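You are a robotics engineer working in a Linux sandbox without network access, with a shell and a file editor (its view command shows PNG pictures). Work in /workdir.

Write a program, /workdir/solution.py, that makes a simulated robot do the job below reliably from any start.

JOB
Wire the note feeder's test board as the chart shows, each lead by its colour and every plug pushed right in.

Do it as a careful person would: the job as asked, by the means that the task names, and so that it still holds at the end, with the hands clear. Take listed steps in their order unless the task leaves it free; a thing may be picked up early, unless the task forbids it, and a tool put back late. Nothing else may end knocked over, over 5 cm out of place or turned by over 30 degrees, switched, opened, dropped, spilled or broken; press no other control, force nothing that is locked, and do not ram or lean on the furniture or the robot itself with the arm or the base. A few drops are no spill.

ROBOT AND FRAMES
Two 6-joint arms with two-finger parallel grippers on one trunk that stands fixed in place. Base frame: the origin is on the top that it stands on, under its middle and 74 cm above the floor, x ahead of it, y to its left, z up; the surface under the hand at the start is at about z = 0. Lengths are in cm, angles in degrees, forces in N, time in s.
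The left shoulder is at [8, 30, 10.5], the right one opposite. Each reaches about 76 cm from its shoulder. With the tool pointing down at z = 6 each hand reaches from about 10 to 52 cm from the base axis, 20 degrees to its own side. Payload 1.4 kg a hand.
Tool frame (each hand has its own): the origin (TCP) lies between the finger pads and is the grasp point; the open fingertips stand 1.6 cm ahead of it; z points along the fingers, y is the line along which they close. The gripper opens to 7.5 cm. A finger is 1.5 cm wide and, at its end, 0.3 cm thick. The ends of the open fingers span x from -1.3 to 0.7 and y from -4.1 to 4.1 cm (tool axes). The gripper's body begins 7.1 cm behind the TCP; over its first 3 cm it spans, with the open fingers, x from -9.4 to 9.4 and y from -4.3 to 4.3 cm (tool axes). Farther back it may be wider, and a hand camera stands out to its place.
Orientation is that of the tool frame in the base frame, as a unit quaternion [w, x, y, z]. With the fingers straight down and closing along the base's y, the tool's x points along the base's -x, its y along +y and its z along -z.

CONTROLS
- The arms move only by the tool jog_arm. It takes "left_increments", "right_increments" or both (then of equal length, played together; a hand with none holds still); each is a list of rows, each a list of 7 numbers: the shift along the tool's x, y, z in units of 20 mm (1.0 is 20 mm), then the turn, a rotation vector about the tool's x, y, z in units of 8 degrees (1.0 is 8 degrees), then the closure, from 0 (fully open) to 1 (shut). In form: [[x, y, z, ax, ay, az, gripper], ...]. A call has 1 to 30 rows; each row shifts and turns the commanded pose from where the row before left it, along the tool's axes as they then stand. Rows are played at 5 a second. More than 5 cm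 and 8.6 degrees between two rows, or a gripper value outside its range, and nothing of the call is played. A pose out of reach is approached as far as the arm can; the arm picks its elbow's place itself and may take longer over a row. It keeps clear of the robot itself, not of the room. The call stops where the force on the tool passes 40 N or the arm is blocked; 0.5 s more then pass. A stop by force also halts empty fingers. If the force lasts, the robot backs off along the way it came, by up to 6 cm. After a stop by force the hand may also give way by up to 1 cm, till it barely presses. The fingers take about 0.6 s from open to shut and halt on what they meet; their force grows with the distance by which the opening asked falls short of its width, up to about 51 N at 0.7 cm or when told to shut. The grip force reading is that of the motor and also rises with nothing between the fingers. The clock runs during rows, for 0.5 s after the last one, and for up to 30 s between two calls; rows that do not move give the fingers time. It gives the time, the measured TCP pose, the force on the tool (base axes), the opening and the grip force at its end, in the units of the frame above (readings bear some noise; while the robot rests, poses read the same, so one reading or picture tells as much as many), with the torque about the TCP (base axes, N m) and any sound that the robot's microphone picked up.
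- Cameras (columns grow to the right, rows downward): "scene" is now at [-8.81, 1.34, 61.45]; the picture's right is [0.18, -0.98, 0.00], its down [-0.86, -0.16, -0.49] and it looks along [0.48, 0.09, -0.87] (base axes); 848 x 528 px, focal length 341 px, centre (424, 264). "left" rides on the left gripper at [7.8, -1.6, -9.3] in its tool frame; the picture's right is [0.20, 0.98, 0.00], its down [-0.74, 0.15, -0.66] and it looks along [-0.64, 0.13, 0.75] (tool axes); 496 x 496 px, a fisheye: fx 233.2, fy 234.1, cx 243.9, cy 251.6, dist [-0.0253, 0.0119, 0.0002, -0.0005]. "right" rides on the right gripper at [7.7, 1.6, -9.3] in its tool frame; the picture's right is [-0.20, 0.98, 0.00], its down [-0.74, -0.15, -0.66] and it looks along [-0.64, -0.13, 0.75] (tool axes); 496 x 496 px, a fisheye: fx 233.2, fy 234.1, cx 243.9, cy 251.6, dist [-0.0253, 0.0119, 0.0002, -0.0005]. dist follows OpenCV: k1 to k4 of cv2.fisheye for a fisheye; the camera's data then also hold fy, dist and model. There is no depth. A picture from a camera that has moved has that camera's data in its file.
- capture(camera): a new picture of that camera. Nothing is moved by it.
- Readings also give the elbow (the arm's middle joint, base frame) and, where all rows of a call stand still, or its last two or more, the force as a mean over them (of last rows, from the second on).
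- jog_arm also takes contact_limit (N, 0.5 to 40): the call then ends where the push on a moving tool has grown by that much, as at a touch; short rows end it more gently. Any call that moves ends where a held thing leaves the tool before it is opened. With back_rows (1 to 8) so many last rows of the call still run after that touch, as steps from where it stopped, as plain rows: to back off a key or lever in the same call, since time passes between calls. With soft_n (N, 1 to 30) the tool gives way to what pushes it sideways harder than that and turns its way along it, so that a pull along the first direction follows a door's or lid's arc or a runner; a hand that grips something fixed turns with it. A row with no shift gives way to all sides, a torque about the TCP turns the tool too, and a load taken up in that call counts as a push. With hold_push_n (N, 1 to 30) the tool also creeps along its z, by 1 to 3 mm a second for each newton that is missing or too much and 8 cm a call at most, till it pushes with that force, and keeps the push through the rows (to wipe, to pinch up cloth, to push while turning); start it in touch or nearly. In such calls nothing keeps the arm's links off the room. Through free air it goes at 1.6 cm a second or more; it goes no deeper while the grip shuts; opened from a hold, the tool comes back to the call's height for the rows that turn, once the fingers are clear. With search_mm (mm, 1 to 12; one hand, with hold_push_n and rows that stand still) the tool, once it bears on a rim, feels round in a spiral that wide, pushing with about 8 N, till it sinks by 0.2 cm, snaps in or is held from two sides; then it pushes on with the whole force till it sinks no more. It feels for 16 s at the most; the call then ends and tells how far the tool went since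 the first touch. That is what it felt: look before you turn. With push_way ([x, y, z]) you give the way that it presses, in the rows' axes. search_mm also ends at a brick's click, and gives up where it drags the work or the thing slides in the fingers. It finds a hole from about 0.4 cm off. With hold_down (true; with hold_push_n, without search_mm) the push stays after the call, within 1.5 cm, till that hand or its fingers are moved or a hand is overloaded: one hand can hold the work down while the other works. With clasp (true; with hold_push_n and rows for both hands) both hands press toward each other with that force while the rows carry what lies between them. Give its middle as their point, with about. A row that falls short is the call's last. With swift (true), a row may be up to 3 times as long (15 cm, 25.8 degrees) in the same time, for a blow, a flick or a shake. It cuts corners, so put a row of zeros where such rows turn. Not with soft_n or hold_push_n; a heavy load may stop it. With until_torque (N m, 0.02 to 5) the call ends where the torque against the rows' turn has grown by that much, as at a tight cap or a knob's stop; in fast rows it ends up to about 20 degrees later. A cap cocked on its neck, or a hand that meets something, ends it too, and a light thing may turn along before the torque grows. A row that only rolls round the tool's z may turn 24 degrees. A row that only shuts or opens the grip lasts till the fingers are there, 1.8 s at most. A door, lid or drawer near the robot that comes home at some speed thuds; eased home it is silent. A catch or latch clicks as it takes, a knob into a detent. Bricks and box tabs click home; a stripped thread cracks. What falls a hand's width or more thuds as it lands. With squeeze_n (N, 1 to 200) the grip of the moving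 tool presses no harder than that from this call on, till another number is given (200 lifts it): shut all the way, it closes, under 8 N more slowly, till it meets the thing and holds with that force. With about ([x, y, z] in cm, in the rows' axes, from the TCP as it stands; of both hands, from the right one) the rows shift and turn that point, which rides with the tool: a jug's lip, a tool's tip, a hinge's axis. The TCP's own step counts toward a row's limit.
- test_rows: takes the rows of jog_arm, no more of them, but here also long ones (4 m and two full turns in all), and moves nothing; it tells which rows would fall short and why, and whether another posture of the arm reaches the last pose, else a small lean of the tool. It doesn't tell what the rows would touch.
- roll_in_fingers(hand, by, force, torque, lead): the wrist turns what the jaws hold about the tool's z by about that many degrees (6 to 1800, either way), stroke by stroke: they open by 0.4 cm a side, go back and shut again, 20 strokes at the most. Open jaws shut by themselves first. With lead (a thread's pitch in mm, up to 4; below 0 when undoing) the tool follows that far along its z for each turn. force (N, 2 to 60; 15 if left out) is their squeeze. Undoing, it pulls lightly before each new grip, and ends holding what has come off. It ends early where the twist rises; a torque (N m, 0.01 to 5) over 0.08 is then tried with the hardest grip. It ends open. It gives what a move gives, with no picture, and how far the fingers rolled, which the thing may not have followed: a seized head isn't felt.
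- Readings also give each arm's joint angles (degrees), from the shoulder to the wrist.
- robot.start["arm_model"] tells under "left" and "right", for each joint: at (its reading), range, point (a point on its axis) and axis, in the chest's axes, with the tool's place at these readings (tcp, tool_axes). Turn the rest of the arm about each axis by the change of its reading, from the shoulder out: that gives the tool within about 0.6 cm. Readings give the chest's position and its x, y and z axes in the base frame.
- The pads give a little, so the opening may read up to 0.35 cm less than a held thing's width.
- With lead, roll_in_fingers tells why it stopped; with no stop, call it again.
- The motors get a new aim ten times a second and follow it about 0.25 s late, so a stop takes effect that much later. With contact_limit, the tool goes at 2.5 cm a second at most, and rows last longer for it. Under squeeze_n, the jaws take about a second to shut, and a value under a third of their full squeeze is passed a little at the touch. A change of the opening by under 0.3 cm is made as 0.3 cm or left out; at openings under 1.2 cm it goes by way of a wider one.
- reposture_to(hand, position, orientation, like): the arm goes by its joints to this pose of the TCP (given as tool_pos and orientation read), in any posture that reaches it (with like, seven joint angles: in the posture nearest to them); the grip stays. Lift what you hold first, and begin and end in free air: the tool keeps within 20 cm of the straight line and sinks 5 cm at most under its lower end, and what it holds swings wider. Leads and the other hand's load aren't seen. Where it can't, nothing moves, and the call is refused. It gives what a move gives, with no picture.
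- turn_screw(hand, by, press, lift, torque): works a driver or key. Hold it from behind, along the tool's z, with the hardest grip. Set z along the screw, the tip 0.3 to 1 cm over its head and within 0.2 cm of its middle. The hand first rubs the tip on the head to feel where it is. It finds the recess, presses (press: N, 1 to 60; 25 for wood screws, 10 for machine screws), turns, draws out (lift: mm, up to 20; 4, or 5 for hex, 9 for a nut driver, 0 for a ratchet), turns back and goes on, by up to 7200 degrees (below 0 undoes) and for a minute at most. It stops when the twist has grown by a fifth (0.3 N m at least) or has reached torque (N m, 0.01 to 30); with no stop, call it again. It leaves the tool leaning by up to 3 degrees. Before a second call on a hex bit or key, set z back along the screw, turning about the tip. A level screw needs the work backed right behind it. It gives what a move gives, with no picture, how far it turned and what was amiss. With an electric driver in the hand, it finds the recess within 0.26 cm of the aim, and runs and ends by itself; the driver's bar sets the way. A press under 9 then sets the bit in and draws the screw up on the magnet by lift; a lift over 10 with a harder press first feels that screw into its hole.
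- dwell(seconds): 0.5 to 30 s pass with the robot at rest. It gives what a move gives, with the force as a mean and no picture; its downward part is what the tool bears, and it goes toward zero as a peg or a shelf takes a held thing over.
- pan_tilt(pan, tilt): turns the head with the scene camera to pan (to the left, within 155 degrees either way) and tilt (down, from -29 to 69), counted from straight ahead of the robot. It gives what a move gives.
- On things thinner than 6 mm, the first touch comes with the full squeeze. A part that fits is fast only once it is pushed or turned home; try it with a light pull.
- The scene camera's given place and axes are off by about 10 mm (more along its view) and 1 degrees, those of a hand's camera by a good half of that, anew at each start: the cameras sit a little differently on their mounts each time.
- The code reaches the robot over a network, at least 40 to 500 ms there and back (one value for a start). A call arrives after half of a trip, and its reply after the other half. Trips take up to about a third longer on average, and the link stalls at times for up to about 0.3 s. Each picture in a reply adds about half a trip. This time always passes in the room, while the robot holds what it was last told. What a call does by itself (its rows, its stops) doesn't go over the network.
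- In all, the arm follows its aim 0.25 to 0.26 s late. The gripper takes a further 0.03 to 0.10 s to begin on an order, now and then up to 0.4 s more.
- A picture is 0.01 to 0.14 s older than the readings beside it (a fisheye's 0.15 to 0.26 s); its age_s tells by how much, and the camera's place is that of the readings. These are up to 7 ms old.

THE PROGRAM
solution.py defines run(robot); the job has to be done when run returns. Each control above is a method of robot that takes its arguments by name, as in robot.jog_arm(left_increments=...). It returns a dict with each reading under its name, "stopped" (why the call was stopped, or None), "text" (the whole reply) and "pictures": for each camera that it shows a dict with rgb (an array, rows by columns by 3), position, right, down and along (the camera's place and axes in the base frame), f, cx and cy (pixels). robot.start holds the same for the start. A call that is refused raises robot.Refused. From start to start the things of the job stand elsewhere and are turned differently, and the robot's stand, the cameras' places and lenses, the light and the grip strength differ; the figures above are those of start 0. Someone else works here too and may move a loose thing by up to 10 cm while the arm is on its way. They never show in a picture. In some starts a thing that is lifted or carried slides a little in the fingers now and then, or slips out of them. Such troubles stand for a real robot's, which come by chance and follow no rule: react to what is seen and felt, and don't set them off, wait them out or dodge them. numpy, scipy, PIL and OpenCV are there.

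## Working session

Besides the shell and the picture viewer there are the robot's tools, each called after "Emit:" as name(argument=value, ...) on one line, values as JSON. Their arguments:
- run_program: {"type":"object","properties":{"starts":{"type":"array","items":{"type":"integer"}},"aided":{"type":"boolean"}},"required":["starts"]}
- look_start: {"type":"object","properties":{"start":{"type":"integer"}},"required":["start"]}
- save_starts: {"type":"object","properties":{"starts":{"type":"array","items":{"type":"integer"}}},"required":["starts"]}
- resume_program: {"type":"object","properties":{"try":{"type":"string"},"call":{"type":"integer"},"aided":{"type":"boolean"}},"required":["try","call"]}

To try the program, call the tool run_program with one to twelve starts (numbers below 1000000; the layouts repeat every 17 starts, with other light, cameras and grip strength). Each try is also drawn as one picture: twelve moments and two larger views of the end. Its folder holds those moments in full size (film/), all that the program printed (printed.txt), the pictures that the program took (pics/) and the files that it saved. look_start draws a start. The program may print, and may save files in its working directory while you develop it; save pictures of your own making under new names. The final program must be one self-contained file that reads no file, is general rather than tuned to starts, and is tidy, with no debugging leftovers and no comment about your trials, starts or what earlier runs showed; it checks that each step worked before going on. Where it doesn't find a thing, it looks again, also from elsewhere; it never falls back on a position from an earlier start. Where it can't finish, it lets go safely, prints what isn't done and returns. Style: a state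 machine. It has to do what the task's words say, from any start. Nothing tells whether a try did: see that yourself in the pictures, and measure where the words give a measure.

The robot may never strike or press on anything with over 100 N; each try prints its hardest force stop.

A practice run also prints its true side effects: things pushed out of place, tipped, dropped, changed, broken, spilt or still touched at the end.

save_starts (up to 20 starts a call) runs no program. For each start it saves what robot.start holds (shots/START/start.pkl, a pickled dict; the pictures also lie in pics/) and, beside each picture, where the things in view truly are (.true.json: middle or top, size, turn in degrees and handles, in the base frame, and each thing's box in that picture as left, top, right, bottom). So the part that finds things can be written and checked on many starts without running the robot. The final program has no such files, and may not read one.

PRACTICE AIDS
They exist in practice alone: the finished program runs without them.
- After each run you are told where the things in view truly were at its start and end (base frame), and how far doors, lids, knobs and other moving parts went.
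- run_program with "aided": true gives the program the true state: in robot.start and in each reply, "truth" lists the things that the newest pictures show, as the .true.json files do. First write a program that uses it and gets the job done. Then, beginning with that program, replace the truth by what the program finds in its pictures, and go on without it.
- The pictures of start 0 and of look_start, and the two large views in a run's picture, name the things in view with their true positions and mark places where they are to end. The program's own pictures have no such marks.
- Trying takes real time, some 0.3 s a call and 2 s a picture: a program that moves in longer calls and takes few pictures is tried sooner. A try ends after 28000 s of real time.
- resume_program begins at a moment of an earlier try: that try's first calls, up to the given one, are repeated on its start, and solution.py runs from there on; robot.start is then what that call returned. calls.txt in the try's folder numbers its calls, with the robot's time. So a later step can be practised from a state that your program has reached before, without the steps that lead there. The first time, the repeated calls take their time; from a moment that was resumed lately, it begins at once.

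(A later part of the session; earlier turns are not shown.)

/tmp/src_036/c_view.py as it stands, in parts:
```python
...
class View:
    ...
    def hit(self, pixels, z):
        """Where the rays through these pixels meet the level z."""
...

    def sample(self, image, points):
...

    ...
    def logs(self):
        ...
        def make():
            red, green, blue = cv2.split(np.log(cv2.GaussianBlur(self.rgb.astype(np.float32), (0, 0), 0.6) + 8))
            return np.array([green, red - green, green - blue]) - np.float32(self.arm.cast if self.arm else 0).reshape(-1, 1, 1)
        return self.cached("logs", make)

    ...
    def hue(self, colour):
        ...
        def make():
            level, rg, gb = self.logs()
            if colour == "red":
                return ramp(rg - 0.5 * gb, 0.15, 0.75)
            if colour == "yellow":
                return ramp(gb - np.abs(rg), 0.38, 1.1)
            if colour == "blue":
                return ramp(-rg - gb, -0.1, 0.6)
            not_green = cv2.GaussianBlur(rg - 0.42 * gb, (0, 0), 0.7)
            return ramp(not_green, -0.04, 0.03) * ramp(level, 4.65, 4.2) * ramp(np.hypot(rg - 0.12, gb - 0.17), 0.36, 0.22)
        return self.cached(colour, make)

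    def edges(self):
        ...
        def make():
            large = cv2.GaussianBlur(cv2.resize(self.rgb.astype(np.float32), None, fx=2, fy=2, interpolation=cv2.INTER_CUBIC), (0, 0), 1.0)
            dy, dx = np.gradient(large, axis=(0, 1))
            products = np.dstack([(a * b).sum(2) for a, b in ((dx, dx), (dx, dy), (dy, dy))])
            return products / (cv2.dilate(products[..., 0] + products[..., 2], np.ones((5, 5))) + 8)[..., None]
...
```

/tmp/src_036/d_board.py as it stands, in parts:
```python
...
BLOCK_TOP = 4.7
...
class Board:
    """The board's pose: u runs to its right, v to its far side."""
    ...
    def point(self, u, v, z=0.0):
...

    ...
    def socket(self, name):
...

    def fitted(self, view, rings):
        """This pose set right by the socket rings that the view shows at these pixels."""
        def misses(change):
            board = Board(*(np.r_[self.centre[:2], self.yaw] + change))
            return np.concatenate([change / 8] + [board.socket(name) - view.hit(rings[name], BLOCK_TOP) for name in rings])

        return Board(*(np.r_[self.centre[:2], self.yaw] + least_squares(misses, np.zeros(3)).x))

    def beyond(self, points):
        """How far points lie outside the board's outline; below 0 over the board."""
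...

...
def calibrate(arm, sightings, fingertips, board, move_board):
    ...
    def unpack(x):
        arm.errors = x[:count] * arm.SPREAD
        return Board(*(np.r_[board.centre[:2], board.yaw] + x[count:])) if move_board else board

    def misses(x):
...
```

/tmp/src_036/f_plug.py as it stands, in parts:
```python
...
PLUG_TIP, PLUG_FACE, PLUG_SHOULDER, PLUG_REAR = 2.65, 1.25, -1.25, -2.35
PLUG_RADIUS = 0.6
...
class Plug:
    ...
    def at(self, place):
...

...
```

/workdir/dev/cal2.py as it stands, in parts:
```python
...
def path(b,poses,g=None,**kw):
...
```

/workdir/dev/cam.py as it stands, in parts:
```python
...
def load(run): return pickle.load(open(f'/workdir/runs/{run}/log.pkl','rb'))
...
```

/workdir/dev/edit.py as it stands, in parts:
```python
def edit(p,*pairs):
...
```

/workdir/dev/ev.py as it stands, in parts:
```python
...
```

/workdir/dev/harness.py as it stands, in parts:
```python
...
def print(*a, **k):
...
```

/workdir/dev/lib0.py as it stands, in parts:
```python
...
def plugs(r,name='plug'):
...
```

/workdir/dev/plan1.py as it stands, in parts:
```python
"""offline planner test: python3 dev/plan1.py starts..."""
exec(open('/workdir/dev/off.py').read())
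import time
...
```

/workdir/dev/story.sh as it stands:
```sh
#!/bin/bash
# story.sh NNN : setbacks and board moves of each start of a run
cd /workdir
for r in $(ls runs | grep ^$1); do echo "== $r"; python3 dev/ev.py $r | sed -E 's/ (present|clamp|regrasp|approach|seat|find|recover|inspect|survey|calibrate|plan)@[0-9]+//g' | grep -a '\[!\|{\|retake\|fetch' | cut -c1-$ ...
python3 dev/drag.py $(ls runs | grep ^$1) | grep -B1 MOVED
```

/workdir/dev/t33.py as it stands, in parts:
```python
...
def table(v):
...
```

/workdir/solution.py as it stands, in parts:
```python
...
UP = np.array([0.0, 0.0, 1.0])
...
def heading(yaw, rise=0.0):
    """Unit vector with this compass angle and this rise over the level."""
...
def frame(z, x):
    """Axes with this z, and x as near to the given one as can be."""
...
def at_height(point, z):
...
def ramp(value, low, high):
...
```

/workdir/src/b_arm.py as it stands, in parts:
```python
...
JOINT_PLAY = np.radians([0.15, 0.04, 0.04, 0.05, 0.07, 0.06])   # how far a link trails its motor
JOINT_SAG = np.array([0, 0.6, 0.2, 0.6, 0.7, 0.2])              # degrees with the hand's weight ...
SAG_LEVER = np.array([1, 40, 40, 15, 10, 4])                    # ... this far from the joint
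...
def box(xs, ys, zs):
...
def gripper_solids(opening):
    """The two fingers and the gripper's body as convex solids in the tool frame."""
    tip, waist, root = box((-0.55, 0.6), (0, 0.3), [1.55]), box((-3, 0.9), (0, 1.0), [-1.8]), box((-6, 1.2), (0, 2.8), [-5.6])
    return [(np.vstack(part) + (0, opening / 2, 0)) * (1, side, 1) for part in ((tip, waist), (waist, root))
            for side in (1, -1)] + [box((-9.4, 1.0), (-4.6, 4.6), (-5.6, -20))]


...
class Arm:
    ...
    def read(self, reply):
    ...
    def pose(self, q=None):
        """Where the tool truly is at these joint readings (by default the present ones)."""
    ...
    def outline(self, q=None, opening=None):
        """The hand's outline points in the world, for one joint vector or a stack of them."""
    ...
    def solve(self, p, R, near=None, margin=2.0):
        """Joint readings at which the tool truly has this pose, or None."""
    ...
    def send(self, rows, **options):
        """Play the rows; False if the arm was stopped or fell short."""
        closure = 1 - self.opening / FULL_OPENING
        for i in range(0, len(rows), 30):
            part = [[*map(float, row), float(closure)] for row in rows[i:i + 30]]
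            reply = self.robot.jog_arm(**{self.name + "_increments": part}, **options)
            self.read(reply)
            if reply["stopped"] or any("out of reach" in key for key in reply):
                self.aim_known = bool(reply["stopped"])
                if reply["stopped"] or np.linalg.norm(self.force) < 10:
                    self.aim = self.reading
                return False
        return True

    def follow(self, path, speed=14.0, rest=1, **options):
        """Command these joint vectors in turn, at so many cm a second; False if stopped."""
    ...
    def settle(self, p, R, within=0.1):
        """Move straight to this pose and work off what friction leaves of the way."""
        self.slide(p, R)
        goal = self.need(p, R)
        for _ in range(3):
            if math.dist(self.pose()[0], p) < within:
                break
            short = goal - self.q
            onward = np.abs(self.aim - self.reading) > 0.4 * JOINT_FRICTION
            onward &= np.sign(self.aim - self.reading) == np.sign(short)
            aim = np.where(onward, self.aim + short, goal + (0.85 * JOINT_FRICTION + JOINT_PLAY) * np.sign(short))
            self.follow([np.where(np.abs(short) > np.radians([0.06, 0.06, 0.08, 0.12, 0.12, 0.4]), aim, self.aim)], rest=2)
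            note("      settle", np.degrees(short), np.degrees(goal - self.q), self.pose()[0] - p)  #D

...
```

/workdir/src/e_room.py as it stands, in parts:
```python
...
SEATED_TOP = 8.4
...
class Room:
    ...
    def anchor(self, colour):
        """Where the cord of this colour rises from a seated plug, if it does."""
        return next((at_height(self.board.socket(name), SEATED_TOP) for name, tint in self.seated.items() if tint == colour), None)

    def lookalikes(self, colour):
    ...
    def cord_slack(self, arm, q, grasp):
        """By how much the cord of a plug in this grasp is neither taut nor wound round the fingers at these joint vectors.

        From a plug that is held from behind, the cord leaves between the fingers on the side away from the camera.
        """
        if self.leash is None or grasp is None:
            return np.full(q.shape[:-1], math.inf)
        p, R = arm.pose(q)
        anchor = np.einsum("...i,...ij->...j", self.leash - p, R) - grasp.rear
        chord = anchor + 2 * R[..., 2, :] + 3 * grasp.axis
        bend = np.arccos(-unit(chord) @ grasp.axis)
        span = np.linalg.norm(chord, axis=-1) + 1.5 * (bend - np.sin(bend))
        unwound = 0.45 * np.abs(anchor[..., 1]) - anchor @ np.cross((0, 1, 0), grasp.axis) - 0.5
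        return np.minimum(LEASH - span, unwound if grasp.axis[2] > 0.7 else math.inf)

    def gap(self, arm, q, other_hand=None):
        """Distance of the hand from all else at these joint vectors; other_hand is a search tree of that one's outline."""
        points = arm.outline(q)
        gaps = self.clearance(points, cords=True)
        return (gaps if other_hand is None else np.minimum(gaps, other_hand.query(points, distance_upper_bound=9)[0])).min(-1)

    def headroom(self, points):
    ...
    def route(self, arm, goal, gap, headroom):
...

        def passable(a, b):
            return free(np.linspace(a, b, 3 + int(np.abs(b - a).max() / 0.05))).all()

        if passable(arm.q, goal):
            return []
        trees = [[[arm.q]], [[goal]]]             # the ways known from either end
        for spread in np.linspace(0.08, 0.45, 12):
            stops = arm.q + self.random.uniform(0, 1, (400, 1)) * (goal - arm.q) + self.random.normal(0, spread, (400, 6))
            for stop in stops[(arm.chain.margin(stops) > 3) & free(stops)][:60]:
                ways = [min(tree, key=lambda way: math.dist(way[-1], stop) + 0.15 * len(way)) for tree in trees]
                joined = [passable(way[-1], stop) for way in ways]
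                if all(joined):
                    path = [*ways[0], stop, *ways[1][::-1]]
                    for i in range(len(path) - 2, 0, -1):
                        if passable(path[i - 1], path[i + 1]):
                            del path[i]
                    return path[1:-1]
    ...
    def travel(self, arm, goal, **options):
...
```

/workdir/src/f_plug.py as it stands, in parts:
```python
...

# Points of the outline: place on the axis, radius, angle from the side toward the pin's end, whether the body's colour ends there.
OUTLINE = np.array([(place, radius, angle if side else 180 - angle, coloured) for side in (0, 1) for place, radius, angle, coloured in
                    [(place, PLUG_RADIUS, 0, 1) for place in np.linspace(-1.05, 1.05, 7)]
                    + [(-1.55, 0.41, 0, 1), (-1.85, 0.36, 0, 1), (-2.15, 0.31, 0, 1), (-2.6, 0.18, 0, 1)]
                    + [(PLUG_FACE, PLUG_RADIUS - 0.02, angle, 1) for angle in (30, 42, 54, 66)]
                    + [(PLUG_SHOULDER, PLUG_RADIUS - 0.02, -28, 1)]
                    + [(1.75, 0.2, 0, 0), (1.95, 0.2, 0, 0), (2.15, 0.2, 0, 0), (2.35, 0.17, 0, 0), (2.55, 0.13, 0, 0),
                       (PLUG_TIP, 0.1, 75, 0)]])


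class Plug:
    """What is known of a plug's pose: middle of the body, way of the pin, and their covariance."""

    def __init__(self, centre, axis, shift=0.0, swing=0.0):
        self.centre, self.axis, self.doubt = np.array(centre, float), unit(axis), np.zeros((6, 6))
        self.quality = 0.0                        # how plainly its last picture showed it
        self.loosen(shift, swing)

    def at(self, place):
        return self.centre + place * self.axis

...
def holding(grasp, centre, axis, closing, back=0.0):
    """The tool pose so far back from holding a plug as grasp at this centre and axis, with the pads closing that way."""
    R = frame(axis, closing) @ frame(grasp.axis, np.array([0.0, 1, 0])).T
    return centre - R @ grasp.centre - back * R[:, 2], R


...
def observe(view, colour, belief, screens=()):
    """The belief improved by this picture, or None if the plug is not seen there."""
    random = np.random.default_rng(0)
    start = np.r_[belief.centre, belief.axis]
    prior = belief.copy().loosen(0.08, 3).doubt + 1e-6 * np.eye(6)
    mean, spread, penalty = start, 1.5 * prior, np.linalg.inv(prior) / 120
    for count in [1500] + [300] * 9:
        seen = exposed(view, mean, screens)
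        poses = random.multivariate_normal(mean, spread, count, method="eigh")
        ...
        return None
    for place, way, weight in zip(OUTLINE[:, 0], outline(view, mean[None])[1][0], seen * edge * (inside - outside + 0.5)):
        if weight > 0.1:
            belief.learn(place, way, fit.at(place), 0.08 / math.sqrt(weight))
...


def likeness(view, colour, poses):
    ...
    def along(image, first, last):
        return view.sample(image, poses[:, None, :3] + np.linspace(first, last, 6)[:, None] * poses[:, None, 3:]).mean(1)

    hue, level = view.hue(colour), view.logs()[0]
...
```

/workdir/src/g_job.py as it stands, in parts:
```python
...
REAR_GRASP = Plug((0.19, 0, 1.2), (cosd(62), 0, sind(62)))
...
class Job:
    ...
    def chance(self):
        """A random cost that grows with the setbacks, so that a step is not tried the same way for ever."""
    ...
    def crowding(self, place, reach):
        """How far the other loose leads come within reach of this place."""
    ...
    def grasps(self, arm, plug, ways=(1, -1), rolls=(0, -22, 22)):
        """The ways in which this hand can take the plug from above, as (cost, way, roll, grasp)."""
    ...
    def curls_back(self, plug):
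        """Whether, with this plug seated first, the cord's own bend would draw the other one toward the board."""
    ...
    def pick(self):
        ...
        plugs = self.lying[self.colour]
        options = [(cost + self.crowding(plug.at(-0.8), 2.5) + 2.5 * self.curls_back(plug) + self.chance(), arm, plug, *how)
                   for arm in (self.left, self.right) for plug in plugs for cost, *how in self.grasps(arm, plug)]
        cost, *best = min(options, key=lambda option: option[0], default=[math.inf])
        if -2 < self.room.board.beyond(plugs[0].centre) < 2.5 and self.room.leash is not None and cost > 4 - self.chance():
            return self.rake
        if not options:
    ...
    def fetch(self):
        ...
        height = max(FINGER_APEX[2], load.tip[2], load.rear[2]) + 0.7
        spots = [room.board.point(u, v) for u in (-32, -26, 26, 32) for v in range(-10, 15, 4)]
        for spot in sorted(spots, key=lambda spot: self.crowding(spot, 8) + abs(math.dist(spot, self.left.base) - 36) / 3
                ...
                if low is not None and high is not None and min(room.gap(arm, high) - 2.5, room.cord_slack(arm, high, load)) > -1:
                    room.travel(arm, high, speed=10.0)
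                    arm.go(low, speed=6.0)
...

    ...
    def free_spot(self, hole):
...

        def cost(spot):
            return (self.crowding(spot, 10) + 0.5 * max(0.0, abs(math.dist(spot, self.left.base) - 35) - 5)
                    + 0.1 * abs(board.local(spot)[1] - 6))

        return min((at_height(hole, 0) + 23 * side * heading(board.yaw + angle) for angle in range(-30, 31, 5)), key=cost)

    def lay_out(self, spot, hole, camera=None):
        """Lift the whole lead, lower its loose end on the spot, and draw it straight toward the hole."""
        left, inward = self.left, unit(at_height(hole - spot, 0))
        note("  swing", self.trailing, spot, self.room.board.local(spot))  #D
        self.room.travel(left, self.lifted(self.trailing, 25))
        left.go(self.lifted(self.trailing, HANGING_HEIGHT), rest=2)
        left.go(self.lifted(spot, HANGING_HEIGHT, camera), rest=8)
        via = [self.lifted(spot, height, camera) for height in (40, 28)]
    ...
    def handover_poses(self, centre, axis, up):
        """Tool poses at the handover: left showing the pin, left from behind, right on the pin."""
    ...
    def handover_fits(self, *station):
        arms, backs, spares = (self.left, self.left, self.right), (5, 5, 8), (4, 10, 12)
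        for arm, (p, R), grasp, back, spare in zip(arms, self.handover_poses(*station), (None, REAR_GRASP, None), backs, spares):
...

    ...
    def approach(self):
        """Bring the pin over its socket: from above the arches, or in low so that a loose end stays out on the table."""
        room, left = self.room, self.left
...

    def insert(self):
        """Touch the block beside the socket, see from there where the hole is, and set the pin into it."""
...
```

```bash
cd /workdir; python3 - <<'E'
import sys; sys.path.insert(0,'/workdir/dev'); from edit import edit
edit('b_arm.py',
("""    tip, waist, root = box((-0.55, 0.6), (0, 0.3), [1.55]), box((-3, 0.9), (0, 1.0), [-1.8]), box((-6, 1.2), (0, 2.8), [-5.6])
""","""    tip, waist = box((-0.55, 0.6), (0, 0.3), [1.55]), box((-3, 0.9), (0, 1.0), [-1.8])
    root = box((-6, 1.2), (0, 2.8), [-5.6])
"""),
("""            self.follow([np.where(np.abs(short) > np.radians([0.06, 0.06, 0.08, 0.12, 0.12, 0.4]), aim, self.aim)], rest=2)
""","""            self.follow([np.where(np.abs(short) > JOINT_TOLERANCE, aim, self.aim)], rest=2)
"""),
("""JOINT_SAG = ""","""JOINT_TOLERANCE = np.radians([0.06, 0.06, 0.08, 0.12, 0.12, 0.4])
JOINT_SAG = """))
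edit('c_view.py',
("""            return np.array([green, red - green, green - blue]) - np.float32(self.arm.cast if self.arm else 0).reshape(-1, 1, 1)
""","""            cast = np.float32(self.arm.cast if self.arm else 0).reshape(-1, 1, 1)
            return np.array([green, red - green, green - blue]) - cast
"""),
("""            return ramp(not_green, -0.04, 0.03) * ramp(level, 4.65, 4.2) * ramp(np.hypot(rg - 0.12, gb - 0.17), 0.36, 0.22)
""","""            grey = ramp(np.hypot(rg - 0.12, gb - 0.17), 0.36, 0.22)
            return ramp(not_green, -0.04, 0.03) * ramp(level, 4.65, 4.2) * grey
"""),
("""            large = cv2.GaussianBlur(cv2.resize(self.rgb.astype(np.float32), None, fx=2, fy=2, interpolation=cv2.INTER_CUBIC), (0, 0), 1.0)
            dy, dx = np.gradient(large, axis=(0, 1))
""","""            large = cv2.resize(self.rgb.astype(np.float32), None, fx=2, fy=2, interpolation=cv2.INTER_CUBIC)
            dy, dx = np.gradient(cv2.GaussianBlur(large, (0, 0), 1.0), axis=(0, 1))
"""))
edit('d_board.py',
("""        def misses(change):
            board = Board(*(np.r_[self.centre[:2], self.yaw] + change))
            return np.concatenate([change / 8] + [board.socket(name) - view.hit(rings[name], BLOCK_TOP) for name in rings])

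        return Board(*(np.r_[self.centre[:2], self.yaw] + least_squares(misses, np.zeros(3)).x))
""","""        seen = {name: view.hit(pixel, BLOCK_TOP) for name, pixel in rings.items()}

        def misses(change):
            return np.concatenate([change / 8] + [self.moved(change).socket(name) - seen[name] for name in seen])

        return self.moved(least_squares(misses, np.zeros(3)).x)
"""),
("""    def fitted(self""","""    def moved(self, change):
        return Board(*(np.r_[self.centre[:2], self.yaw] + change))

    def fitted(self"""),
("""        return Board(*(np.r_[board.centre[:2], board.yaw] + x[count:])) if move_board else board
""","""        return board.moved(x[count:]) if move_board else board
"""))
edit('e_room.py',
("""        return next((at_height(self.board.socket(name), SEATED_TOP) for name, tint in self.seated.items() if tint == colour), None)
""","""        sockets = [self.board.socket(name) for name, tint in self.seated.items() if tint == colour]
        return at_height(sockets[0], SEATED_TOP) if sockets else None
"""),
('''"""By how much the cord of a plug in this grasp is neither taut nor wound round the fingers at these joint vectors.''',
 '''"""By how much the cord of a plug in this grasp is neither taut nor wound round the fingers at q.'''),
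('''"""Distance of the hand from all else at these joint vectors; other_hand is a search tree of that one's outline."""''',
 '''"""Distance of the hand from all else at q; other_hand is a search tree of that one's outline."""'''),
("""        return (gaps if other_hand is None else np.minimum(gaps, other_hand.query(points, distance_upper_bound=9)[0])).min(-1)
""","""        if other_hand is not None:
            gaps = np.minimum(gaps, other_hand.query(points, distance_upper_bound=9)[0])
        return gaps.min(-1)
"""),
("""            stops = arm.q + self.random.uniform(0, 1, (400, 1)) * (goal - arm.q) + self.random.normal(0, spread, (400, 6))
""","""            stops = self.random.normal(arm.q + self.random.uniform(0, 1, (400, 1)) * (goal - arm.q), spread)
"""))
edit('f_plug.py',
(("# Points of the outline","\n\nclass Plug"),
'''# Points of the outline: place on the axis, radius, angle from the side toward the pin's end,
# and whether the body's colour ends there.
HALF_OUTLINE = ([(place, PLUG_RADIUS, 0, 1) for place in np.linspace(-1.05, 1.05, 7)]
                + [(-1.55, 0.41, 0, 1), (-1.85, 0.36, 0, 1), (-2.15, 0.31, 0, 1), (-2.6, 0.18, 0, 1)]
                + [(PLUG_FACE, PLUG_RADIUS - 0.02, angle, 1) for angle in (30, 42, 54, 66)]
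                + [(PLUG_SHOULDER, PLUG_RADIUS - 0.02, -28, 1)]
                + [(1.75, 0.2, 0, 0), (1.95, 0.2, 0, 0), (2.15, 0.2, 0, 0), (2.35, 0.17, 0, 0), (2.55, 0.13, 0, 0),
                   (PLUG_TIP, 0.1, 75, 0)])
OUTLINE = np.vstack([np.array(HALF_OUTLINE) * (1, 1, -1, 1) + (0, 0, 180, 0), HALF_OUTLINE])
'''),
('''"""The tool pose so far back from holding a plug as grasp at this centre and axis, with the pads closing that way."""''',
 '''"""The tool pose so far back from holding a plug as grasp at this centre and axis, the pads closing that way."""'''),
("""    for place, way, weight in zip(OUTLINE[:, 0], outline(view, mean[None])[1][0], seen * edge * (inside - outside + 0.5)):
""","""    weights = seen * edge * (inside - outside + 0.5)
    for place, way, weight in zip(OUTLINE[:, 0], outline(view, mean[None])[1][0], weights):
"""),
("""        return view.sample(image, poses[:, None, :3] + np.linspace(first, last, 6)[:, None] * poses[:, None, 3:]).mean(1)
""","""        places = np.linspace(first, last, 6)[:, None]
        return view.sample(image, poses[:, None, :3] + places * poses[:, None, 3:]).mean(1)
"""))
edit('g_job.py',
("""        options = [(cost + self.crowding(plug.at(-0.8), 2.5) + 2.5 * self.curls_back(plug) + self.chance(), arm, plug, *how)
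                   for arm in (self.left, self.right) for plug in plugs for cost, *how in self.grasps(arm, plug)]
""","""        burdens = [self.crowding(plug.at(-0.8), 2.5) + 2.5 * self.curls_back(plug) for plug in plugs]
        options = [(cost + burden + self.chance(), arm, plug, *how) for arm in (self.left, self.right)
                   for plug, burden in zip(plugs, burdens) for cost, *how in self.grasps(arm, plug)]
"""),
("""        if -2 < self.room.board.beyond(plugs[0].centre) < 2.5 and self.room.leash is not None and cost > 4 - self.chance():
""","""        at_edge = -2 < self.room.board.beyond(plugs[0].centre) < 2.5
        if at_edge and self.room.leash is not None and cost > 4 - self.chance():
"""),
(("        spots = [room.board.point(u, v) for u in (-32","                    room.travel(arm, high, speed=10.0)"),
"""
        def cost(spot):
            return (self.crowding(spot, 8) + abs(math.dist(spot, self.left.base) - 36) / 3
                    + math.dist(spot, arm.pose()[0]) / 10 + self.chance())

        turns = [frame(-UP, heading(yaw)) for yaw in range(0, 360, 30)]
        for spot in sorted((room.board.point(u, v) for u in (-32, -26, 26, 32) for v in range(-10, 15, 4)), key=cost):
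            for R in sorted(turns, key=lambda R: (self.left.base - spot) @ R @ load.axis):
                low, high = (arm.solve(at_height(spot, z), R, margin=5) for z in (height, height + 7))
                if low is None or high is None:
                    continue
                if room.gap(arm, high) > 1.5 and room.cord_slack(arm, high, load) > -1:
"""),
("""        return min((at_height(hole, 0) + 23 * side * heading(board.yaw + angle) for angle in range(-30, 31, 5)), key=cost)
""","""        spots = [at_height(hole, 0) + 23 * side * heading(board.yaw + angle) for angle in range(-30, 31, 5)]
        return min(spots, key=cost)
"""),
(("        arms, backs, spares = (self.left","                return False\n        return True"),
"""        \"\"\"Whether both hands reach their poses at this station with degrees to spare, room, and a slack cord.\"\"\"
        needs = (self.left, None, 5, 4), (self.left, REAR_GRASP, 5, 10), (self.right, None, 8, 12)
        for (p, R), (arm, grasp, back, spare) in zip(self.handover_poses(*station), needs):
            near, far = arm.solve(p, R, margin=spare), arm.solve(p - back * R[:, 2], R, margin=spare / 2)
            if near is None or far is None:
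                return False
            if self.room.gap(arm, near) < 2 or self.room.cord_slack(arm, near, grasp) < 0:
"""),
('''"""Bring the pin over its socket: from above the arches, or in low so that a loose end stays out on the table."""''',
 '''"""Bring the pin over its socket: from above the arches, or in low so that a loose end stays on the table."""'''))
E
cp solution.py /tmp/before.py; bash dev/build.sh clean; python3 dev/lint.py; awk 'length>120{print NR": "length}' solution.py; diff /tmp/before.py solution.py | grep -c '^[<>]'; python3 - <<'E'
import numpy as np
a={};exec(open('/tmp/before.py').read(),a); b={};exec(open('/workdir/solution.py').read(),b)
print(np.abs(a['OUTLINE']-b['OUTLINE']).max())
E
grep -n "def fetch" -A28 solution.py;  grep -n "def handover_fits" -A12 solution.py; python3 dev/plan1.py 5 | cut -c1-160; bash dev/build.sh; cp -r src /tmp/src_037
```

```text
103
0.0
1456:    def fetch(self):
1457-        """Lay the held plug on a free spot of the table, where the left hand can take it well."""
1458-        arm, room = self.keeper(), self.room
1459-        if arm is None:
1460-            return self.find
1461-        load = arm.load
1462-        height = max(FINGER_APEX[2], load.tip[2], load.rear[2]) + 0.7
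1463-
1464-        def cost(spot):
1465-            return (self.crowding(spot, 8) + abs(math.dist(spot, self.left.base) - 36) / 3
1466-                    + math.dist(spot, arm.pose()[0]) / 10 + self.chance())
1467-
1468-        turns = [frame(-UP, heading(yaw)) for yaw in range(0, 360, 30)]
1469-        for spot in sorted((room.board.point(u, v) for u in (-32, -26, 26, 32) for v in range(-10, 15, 4)), key=cost):
1470-            for R in sorted(turns, key=lambda R: (self.left.base - spot) @ R @ load.axis):
1471-                low, high = (arm.solve(at_height(spot, z), R, margin=5) for z in (height, height + 7))
1472-                if low is None or high is None:
1473-                    continue
1474-                if room.gap(arm, high) > 1.5 and room.cord_slack(arm, high, load) > -1:
1475-                    room.travel(arm, high, speed=10.0)
1476-                    arm.go(low, speed=6.0)
1477-                    self.lying[self.colour] = [load.out_of(*arm.pose())]
1478-                    arm.let_go()
1479-                    return self.find
1480-        arm.let_go()
1481-        raise Setback("there is no free spot to lay the plug down")
1482-
1483-    # ---- carrying
1484-
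1522:    def handover_fits(self, *station):
1523-        """Whether both hands reach their poses at this station with degrees to spare, room, and a slack cord."""
1524-        needs = (self.left, None, 5, 4), (self.left, REAR_GRASP, 5, 10), (self.right, None, 8, 12)
1525-        for (p, R), (arm, grasp, back, spare) in zip(self.handover_poses(*station), needs):
1526-            near, far = arm.solve(p, R, margin=spare), arm.solve(p - back * R[:, 2], R, margin=spare / 2)
1527-            if near is None or far is None:
1528-                return False
1529-            if self.room.gap(arm, near) < 2 or self.room.cord_slack(arm, near, grasp) < 0:
1530-                return False
1531-        return True
1532-
1533-    def present(self):
1534-        """Hold the pin out to the right hand."""
start 5 [24.9 32.5] -94.0
  black  st [23.  4. 19.] m 42 24 20 r0 r0 sl inf | BATTERY -  side 4 via0 m18/3 cord inf gap 4.5 z53 cam inf spot [-30.   3.] views 32 rise 10 0.6s
  black  st [ 7.  7. 23.] m 29 20 26 r1 r2 sl 5.2 | MOTOR -    side -36 via1 m18/18 cord 1.8 gap 4.7 z23 cam inf views 25 rise 10 0.8s
  yellow st [26.  7. 21.] m 47 23 23 r0 r0 sl inf | SWITCH OUT side -106 via1 m20/3 cord inf gap 3.5 z53 cam 7.5 spot [-29.   5.] views 33 rise 10 1.2s
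  yellow st [ 5.  8. 25.] m 26 22 17 r2 r2 sl 2.9 | BUTTON IN  side -26 via1 m6/6 cord 2.8 gap 1.6 z25 cam 7.4 views 27 rise 30 5.4s
  red    st [24.  6. 21.] m 47 23 23 r0 r0 sl inf | BATTERY +  side -106 via0 m27/3 cord inf gap 3.4 z53 cam 3.1 spot [-33.  -3.] views 21 rise 0 0.5s
  red    st [ 8.  6. 22.] m 23 23 25 r1 r1 sl 2.3 | SWITCH IN  side -86 via1 m27/8 cord 0.7 gap 2.5 z23 cam 4.0 views 25 rise 0 1.4s
  blue   st [24.  5. 20.] m 46 24 22 r0 r0 sl inf | MOTOR +    side -76 via0 m31/4 cord inf gap 2.4 z53 cam 5.9 spot [34.  7.] views 27 rise 0 0.9s
  blue   st [23.  6. 25.] m 34 26 23 r0 r0 sl 4.3 | BUTTON OUT side -56 via1 m14/3 cord 3.9 gap 2.0 z25 cam 9.3 views 12 rise 20 1.6s
```

Emit:
run_program(starts=[311,313,310,309,306,315], aided=true)

```text
start 311: the program ran to its end; ended at 1249 s after 785 calls; force stops 0; side effects: none; picture: runs/037_start311/film.png
truly, at the start (base frame, cm): red lead middle [23.9, 8.1, 0.3]; red plug middle [33.6, 7.9, 0.6], turned 66.0 degrees; red plug middle [32.7, 4.0, 0.6], turned -92.0 degrees; yellow lead middle [22.9, -1.4, 0.3]; yellow plug middle [32.5, 0.5, 0.6], turned 80.0 degrees; yellow plug middle [32.5, -3.5, 0.6], turned -88.0 degrees; blue lead middle [38.8, 49.7, 0.3]; blue plug middle [34.4, 58.5, 0.6], turned 175.0 degrees; blue plug middle [38.3, 59.3, 0.6], turned 19.0 degrees; black lead middle [22.3, -6.4, 0.3]; black plug middle [31.3, -10.0, 0.6], turned 52.0 degrees; black plug middle [29.1, -13.4, 0.6], turned -109.0 degrees; wiring chart middle [53.9, 30.0, 13.3], turned -95.0 degrees; test board middle [24.9, 32.5, 3.1], turned -94.0 degrees
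truly, at the end (base frame, cm): red lead middle [30.1, 42.5, 9.8]; red plug middle [22.2, 43.8, 5.8], turned 18.0 degrees; red plug middle [28.1, 43.4, 5.8], turned -17.0 degrees; yellow lead middle [25.8, 32.9, 11.5]; yellow plug middle [21.9, 39.8, 5.8], turned 138.0 degrees; yellow plug middle [21.2, 25.8, 5.8], turned -113.0 degrees; blue lead middle [25.2, 23.4, 13.9]; blue plug middle [27.0, 21.5, 5.8], turned 9.0 degrees; blue plug middle [21.0, 21.8, 5.8], turned -58.0 degrees; black lead middle [25.8, 30.7, 11.3]; black plug middle [27.2, 25.5, 5.8], turned 78.0 degrees; black plug middle [27.9, 39.4, 5.8], turned 97.0 degrees; test board middle [24.6, 32.6, 3.0], turned -93.0 degrees; wiring chart middle [53.9, 30.0, 13.3], turned -95.0 degrees; yellow t-shirt middle [41.6, 87.8, 3.2], its own corners (two of the hem, then the upper outer ends) [[42.0, 79.9, 0.1], [41.2, 87.1, 0.1], [51.4, 92.7, 0.1], [33.9, 82.3, 0.1]], the middle of its top edge [43.8, 96.2, 0.5], 20% lying open
All eight plugs are in.

start 313: the program ran to its end; ended at 1289 s after 820 calls; force stops 6, the hardest at 45 N; side effects: none; picture: runs/037_start313/film.png
truly, at the start (base frame, cm): red lead middle [26.0, 5.7, 0.4]; red plug middle [34.8, 10.0, 0.6], turned 92.0 degrees; red plug middle [35.7, 6.1, 0.6], turned -73.0 degrees; yellow lead middle [26.2, 0.6, 0.3]; yellow plug middle [36.0, 1.0, 0.6], turned 76.0 degrees; yellow plug middle [35.3, -2.9, 0.6], turned -89.0 degrees; blue lead middle [41.8, 48.2, 0.3]; blue plug middle [37.0, 56.7, 0.6], turned 2.0 degrees; blue plug middle [40.8, 58.0, 0.6], turned 156.0 degrees; black lead middle [37.3, -11.8, 0.3]; black plug middle [46.6, -8.9, 0.6], turned 84.0 degrees; black plug middle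 [47.0, -12.9, 0.6], turned -73.0 degrees; test board middle [32.3, 32.4, 3.1], turned -97.0 degrees; wiring chart middle [61.0, 30.3, 13.3], turned -91.0 degrees
truly, at the end (base frame, cm): red lead middle [36.4, 43.4, 12.1]; red plug middle [29.4, 44.1, 5.8], turned 124.0 degrees; red plug middle [35.4, 43.7, 5.8], turned 156.0 degrees; yellow lead middle [29.0, 33.7, 14.0]; yellow plug middle [28.0, 26.2, 5.8], turned 84.0 degrees; yellow plug middle [29.1, 40.1, 5.8], turned 52.0 degrees; blue lead middle [33.1, 21.2, 7.3]; blue plug middle [33.7, 21.7, 5.8], turned 52.0 degrees; blue plug middle [27.7, 22.2, 5.8], turned -66.0 degrees; black lead middle [31.9, 33.1, 12.9]; black plug middle [34.0, 25.7, 5.8], turned 94.0 degrees; black plug middle [35.1, 39.7, 5.8], turned 72.0 degrees; test board middle [31.5, 32.9, 3.0], turned -94.0 degrees; yellow t-shirt middle [46.6, 87.8, 3.2], its own corners (two of the hem, then the upper outer ends) [[47.0, 79.9, 0.1], [46.2, 87.1, 0.1], [56.4, 92.7, 0.1], [38.9, 82.3, 0.1]], the middle of its top edge [48.8, 96.2, 0.5], 20% lying open
All eight plugs are in.

start 310: the program ran to its end; ended at 1457 s after 810 calls; force stops 0; side effects: none; picture: runs/037_start310/film.png
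truly, at the start (base frame, cm): red lead middle [26.3, 6.3, 0.3]; red plug middle [36.0, 7.5, 0.6], turned 74.0 degrees; red plug middle [35.7, 3.5, 0.6], turned -84.0 degrees; yellow lead middle [28.2, -1.7, 0.3]; yellow plug middle [37.7, 0.5, 0.6], turned 80.0 degrees; yellow plug middle [37.8, -3.5, 0.6], turned -78.0 degrees; blue lead middle [48.4, 62.1, 0.3]; blue plug middle [41.4, 68.9, 0.6], turned -157.0 degrees; blue plug middle [44.7, 71.1, 0.6], turned 46.0 degrees; black lead middle [34.5, -10.3, 0.3]; black plug middle [43.8, -7.3, 0.6], turned 85.0 degrees; black plug middle [44.2, -11.3, 0.6], turned -72.0 degrees; test board middle [31.4, 31.5, 3.0], turned -97.0 degrees; wiring chart middle [59.5, 27.5, 13.3], turned -84.0 degrees
truly, at the end (base frame, cm): red lead middle [33.9, 44.9, 13.2]; red plug middle [29.8, 42.8, 5.8], turned 19.0 degrees; red plug middle [35.7, 42.0, 5.8], turned -13.0 degrees; yellow lead middle [31.8, 33.4, 10.1]; yellow plug middle [29.3, 38.8, 5.8], turned -23.0 degrees; yellow plug middle [27.6, 24.9, 5.8], turned 26.0 degrees; blue lead middle [30.6, 23.8, 12.8]; blue plug middle [33.1, 20.2, 5.8], turned -8.0 degrees; blue plug middle [27.1, 20.9, 5.8], turned -86.0 degrees; black lead middle [30.4, 32.1, 9.4]; black plug middle [33.6, 24.2, 5.8], turned 95.0 degrees; black plug middle [35.2, 38.0, 5.8], turned 78.0 degrees; test board middle [31.4, 31.5, 3.0], turned -97.0 degrees; wiring chart middle [59.5, 27.5, 13.3], turned -84.0 degrees; yellow t-shirt middle [46.6, 87.8, 3.2], its own corners (two of the hem, then the upper outer ends) [[47.0, 79.9, 0.1], [46.2, 87.1, 0.1], [56.4, 92.7, 0.1], [38.9, 82.3, 0.1]], the middle of its top edge [48.8, 96.2, 0.5], 20% lying open
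All eight plugs are in.

start 309: the program ran to its end; ended at 1384 s after 817 calls; force stops 0; side effects: none; picture: runs/037_start309/film.png
truly, at the start (base frame, cm): red lead middle [26.6, 5.8, 0.3]; red plug middle [35.9, 8.9, 0.6], turned 85.0 degrees; red plug middle [36.4, 4.9, 0.6], turned -79.0 degrees; yellow lead middle [26.8, 0.5, 0.3]; yellow plug middle [36.6, 1.0, 0.6], turned 78.0 degrees; yellow plug middle [35.9, -3.0, 0.6], turned -90.0 degrees; blue lead middle [40.7, 55.1, 0.3]; blue plug middle [41.2, 64.9, 0.6], turned 158.0 degrees; blue plug middle [45.1, 63.9, 0.6], turned 3.0 degrees; black lead middle [38.0, -10.7, 0.3]; black plug middle [44.7, -3.6, 0.6], turned 114.0 degrees; black plug middle [47.0, -6.8, 0.6], turned -43.0 degrees; test board middle [30.9, 32.2, 3.1], turned -88.0 degrees; wiring chart middle [61.3, 26.3, 13.3], turned -90.0 degrees
truly, at the end (base frame, cm): red lead middle [33.8, 45.9, 12.7]; red plug middle [27.5, 43.1, 5.8], turned 41.0 degrees; red plug middle [33.5, 43.3, 5.8], turned -22.0 degrees; yellow lead middle [27.8, 32.6, 14.5]; yellow plug middle [28.2, 25.1, 5.8], turned 74.0 degrees; yellow plug middle [27.7, 39.1, 5.8], turned 55.0 degrees; blue lead middle [35.9, 21.5, 10.7]; blue plug middle [34.3, 21.3, 5.8], turned 6.0 degrees; blue plug middle [28.4, 21.1, 5.8], turned -111.0 degrees; black lead middle [32.9, 32.2, 14.1]; black plug middle [34.2, 25.4, 5.8], turned 85.0 degrees; black plug middle [33.7, 39.3, 5.8], turned 52.0 degrees; test board middle [30.9, 32.2, 3.0], turned -88.0 degrees; yellow t-shirt middle [46.6, 87.8, 3.2], its own corners (two of the hem, then the upper outer ends) [[47.0, 79.9, 0.1], [46.2, 87.1, 0.1], [56.4, 92.7, 0.1], [38.9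, 82.3, 0.1]], the middle of its top edge [48.8, 96.2, 0.5], 20% lying open
All eight plugs are in.

start 306: the program ran to its end; ended at 1270 s after 760 calls; force stops 0; side effects: none; picture: runs/037_start306/film.png
truly, at the start (base frame, cm): red lead middle [20.0, -0.1, 0.3]; red plug middle [28.6, 4.3, 0.6], turned 99.0 degrees; red plug middle [29.8, 0.5, 0.6], turned 79.0 degrees; yellow lead middle [24.0, -5.8, 0.3]; yellow plug middle [33.4, -3.3, 0.6], turned 76.0 degrees; yellow plug middle [33.5, -7.3, 0.6], turned -80.0 degrees; blue lead middle [38.6, 50.1, 0.3]; blue plug middle [38.3, 59.9, 0.6], turned 156.0 degrees; blue plug middle [42.3, 59.1, 0.6], turned -2.0 degrees; black lead middle [18.3, -19.7, 0.3]; black plug middle [25.5, -13.2, 0.6], turned 109.0 degrees; black plug middle [27.6, -16.6, 0.6], turned -48.0 degrees; wiring chart middle [54.0, 24.4, 13.3], turned -91.0 degrees; test board middle [24.2, 28.9, 3.0], turned -91.0 degrees
truly, at the end (base frame, cm): red lead middle [28.7, 40.5, 10.8]; red plug middle [27.5, 39.8, 5.8], turned -19.0 degrees; red plug middle [21.5, 40.0, 5.8], turned -91.0 degrees; yellow lead middle [25.2, 28.7, 13.0]; yellow plug middle [21.1, 22.0, 5.8], turned 47.0 degrees; yellow plug middle [21.4, 36.0, 5.8], turned -43.0 degrees; blue lead middle [23.6, 19.8, 12.8]; blue plug middle [27.0, 17.9, 5.8], turned -1.0 degrees; blue plug middle [21.0, 18.0, 5.8], turned -88.0 degrees; black lead middle [26.0, 28.9, 13.8]; black plug middle [27.1, 21.9, 5.8], turned 67.0 degrees; black plug middle [27.4, 35.8, 5.8], turned 50.0 degrees; test board middle [24.2, 28.9, 3.0], turned -91.0 degrees; yellow t-shirt middle [41.6, 82.8, 3.2], its own corners (two of the hem, then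 the upper outer ends) [[42.0, 74.9, 0.1], [41.2, 82.1, 0.1], [51.4, 87.7, 0.1], [33.9, 77.3, 0.1]], the middle of its top edge [43.8, 91.2, 0.5], 20% lying open; wiring chart middle [54.0, 24.4, 13.3], turned -91.0 degrees
All eight plugs are in.

start 315: the program ran to its end; ended at 1225 s after 768 calls; force stops 0; side effects: none; picture: runs/037_start315/film.png
truly, at the start (base frame, cm): red lead middle [28.0, 6.3, 0.3]; red plug middle [37.4, 8.8, 0.6], turned 82.0 degrees; red plug middle [37.6, 4.8, 0.6], turned -76.0 degrees; yellow lead middle [28.7, -0.8, 0.3]; yellow plug middle [38.2, 1.4, 0.6], turned 80.0 degrees; yellow plug middle [38.2, -2.6, 0.6], turned -78.0 degrees; blue lead middle [48.7, 60.8, 0.3]; blue plug middle [41.9, 67.7, 0.6], turned -158.0 degrees; blue plug middle [45.2, 69.9, 0.6], turned 44.0 degrees; black lead middle [38.4, -8.4, 0.3]; black plug middle [47.7, -5.6, 0.6], turned 84.0 degrees; black plug middle [48.0, -9.5, 0.6], turned -74.0 degrees; test board middle [30.5, 30.3, 3.0], turned -94.0 degrees; wiring chart middle [61.4, 28.0, 13.3], turned -91.0 degrees
truly, at the end (base frame, cm): red lead middle [34.5, 43.4, 13.0]; red plug middle [28.3, 41.5, 5.8], turned 22.0 degrees; red plug middle [34.3, 41.1, 5.8], turned -13.0 degrees; yellow lead middle [29.2, 30.5, 14.4]; yellow plug middle [27.0, 23.5, 5.8], turned 70.0 degrees; yellow plug middle [28.0, 37.5, 5.8], turned 48.0 degrees; blue lead middle [29.7, 21.4, 12.2]; blue plug middle [32.7, 19.1, 5.8], turned -38.0 degrees; blue plug middle [26.7, 19.6, 5.8], turned -112.0 degrees; black lead middle [31.7, 30.0, 13.3]; black plug middle [33.0, 23.1, 5.8], turned 85.0 degrees; black plug middle [34.0, 37.1, 5.8], turned 53.0 degrees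; test board middle [30.5, 30.3, 3.0], turned -94.0 degrees; yellow t-shirt middle [46.6, 87.8, 3.2], its own corners (two of the hem, then the upper outer ends) [[47.0, 79.9, 0.1], [46.2, 87.1, 0.1], [56.4, 92.7, 0.1], [38.9, 82.3, 0.1]], the middle of its top edge [48.8, 96.2, 0.5], 20% lying open
All eight plugs are in.
```

```bash
cd /workdir; bash dev/story.sh 037 | sed 's/{stopped[^}]*}/{F}/g; s/{reach[^}]*}/{R}/g'; grep -a -B3 -A2 '!! stopped' runs/037_start313/notes.txt | cut -c1-170 | head -60
```

```text
== 037_start306
== 037_start309
oo pick@514(red)c insert@560(SWITCH IN) [!the board has been moved] insert@566(SWITCH IN).. {R} {R} check@603(SWITCH IN)
== 037_start310
o pick@66(black)c~ {F} insert@125(BATTERY -).. check@153(BATTERY -)
== 037_start311
== 037_start313
o pick@67(black)c~ insert@121(BATTERY -).. {F} check@145(BATTERY -)
o pick@232(yellow)c~ insert@284(SWITCH OUT).. {F} check@311(SWITCH OUT)
oo pick@318(yellow)c insert@366(BUTTON IN)... {F} {stopped stopped in row 3 (left hand): the force on the tool passed its limit at 45 N (the readings are from after the stop)
oo pick@412(red)c~ insert@463(BATTERY +).... {F} {stopped stopped in row 2 (left hand): the force on the tool passed its limit at 40 N (the readings are from after the stop);
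oo pick@508(red) [!the left hand shut to 0.0 cm, not on a plug's body]
o pick@609(blue)~c~ insert@668(MOTOR +) [!the board has been moved]~ insert@679(MOTOR +)... check@709(MOTOR +)
== 037_start315
== 037_start313
   MOVED 625 626 blue ['present'] first [-0.8  0.5  3. ]
    push 6 True [-0.04 -0.01 -1.54] [ 1.9 -0.3  9.7]
    push 10 True [-0.01 -0.11 -1.57] [ 1.  -1.4 11.8]
    push 14 True [-0.02 -0.14 -1.58] [-0.1 -1.5 14.7]
!! stopped stopped in row 3 (left hand): the force on the tool passed its limit at 40 N (the readings are from after the stop); the commanded pose is now the measured one
    push 18 False [-0.01 -0.02 -1.48] [ 0.  -0.2 -0.8]
    eased [-0.01 -0.02 -1.48] [ 0.8  0.  -1. ] advance 0.05
--
    push 18 True [-0.23 -0.24 -1.87] [ 0.7  0.5 20.3]
    push 22 True [-0.48 -0.32 -2.04] [-0.2 -0.4 20.9]
    push 26 True [-0.51 -0.36 -2.08] [ 0.2 -1.2 26.4]
!! stopped stopped in row 4 (left hand): the force on the tool passed its limit at 44 N (the readings are from after the stop); the commanded pose is now the measured one
    push 30 False [-0.   -0.09 -1.52] [-2.6  0.   5. ]
    eased [-0.   -0.09 -1.51] [-1.6 -1.2  4.3] advance 0.09
--
    push 14 True [-0.11  0.07 -0.87] [-2.2  0.  18.2]
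    push 18 True [-0.15  0.09 -0.99] [-0.1 -0.7 22. ]
    push 22 True [-0.34  0.14 -1.22] [-0.7 -1.  25.9]
!! stopped stopped in row 2 (left hand): the force on the tool passed its limit at 40 N (the readings are from after the stop); the commanded pose is now the measured one
    push 26 False [-0.13  0.13 -0.87] [-2.5 -2.4  2.4]
    eased [-0.12  0.13 -0.85] [-1.7  1.1  3. ] advance 0.48
--
    push 22 True [-0.37 -0.02 -2.05] [ 0.7 -0.1 22.8]
    push 26 True [-0.38 -0.02 -2.09] [-1.3  0.  26.1]
    push 30 True [-0.39 -0.02 -2.11] [-0.7 -0.4 29.5]
!! stopped stopped in row 3 (left hand): the force on the tool passed its limit at 45 N (the readings are from after the stop); the commanded pose is now the measured one
    push 34 False [-0.04 -0.06 -1.64] [-1.8 -0.6  4.5]
    eased [-0.03 -0.07 -1.63] [-0.9 -0.2  2.5] advance 0.1
--
    push 6 True [-0.05  0.12 -1.08] [-1.2 -0.1  6.7]
    push 10 True [-0.08  0.1  -1.4 ] [-0.2  0.6 12.9]
    push 14 True [-0.13  0.14 -1.47] [-0.1  0.4 16.3]
!! stopped stopped in row 4 (left hand): the force on the tool passed its limit at 40 N (the readings are from after the stop); the commanded pose is now the measured one
    push 18 False [ 0.    0.1  -1.32] [-0.9  0.6  0.6]
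    eased [ 0.01  0.1  -1.31] [-0.2  0.2 -0.2] advance 0.77
--
    push 14 True [-0.23  0.08 -1.53] [-2.3 -0.7 17. ]
    push 18 True [-0.31  0.09 -1.6 ] [ 0.2 -0.1 20. ]
    push 22 True [-0.62 -0.08 -2.1 ] [-0.6 -0.3 22.1]
!! stopped stopped in row 2 (left hand): the force on the tool passed its limit at 40 N (the readings are from after the stop); the commanded pose is now the measured one
    push 26 False [-0.07 -0.03 -1.4 ] [-1.8  0.3  1.8]
    eased [-0.06 -0.02 -1.39] [-1.6 -0.4  2.1] advance 0.08
```

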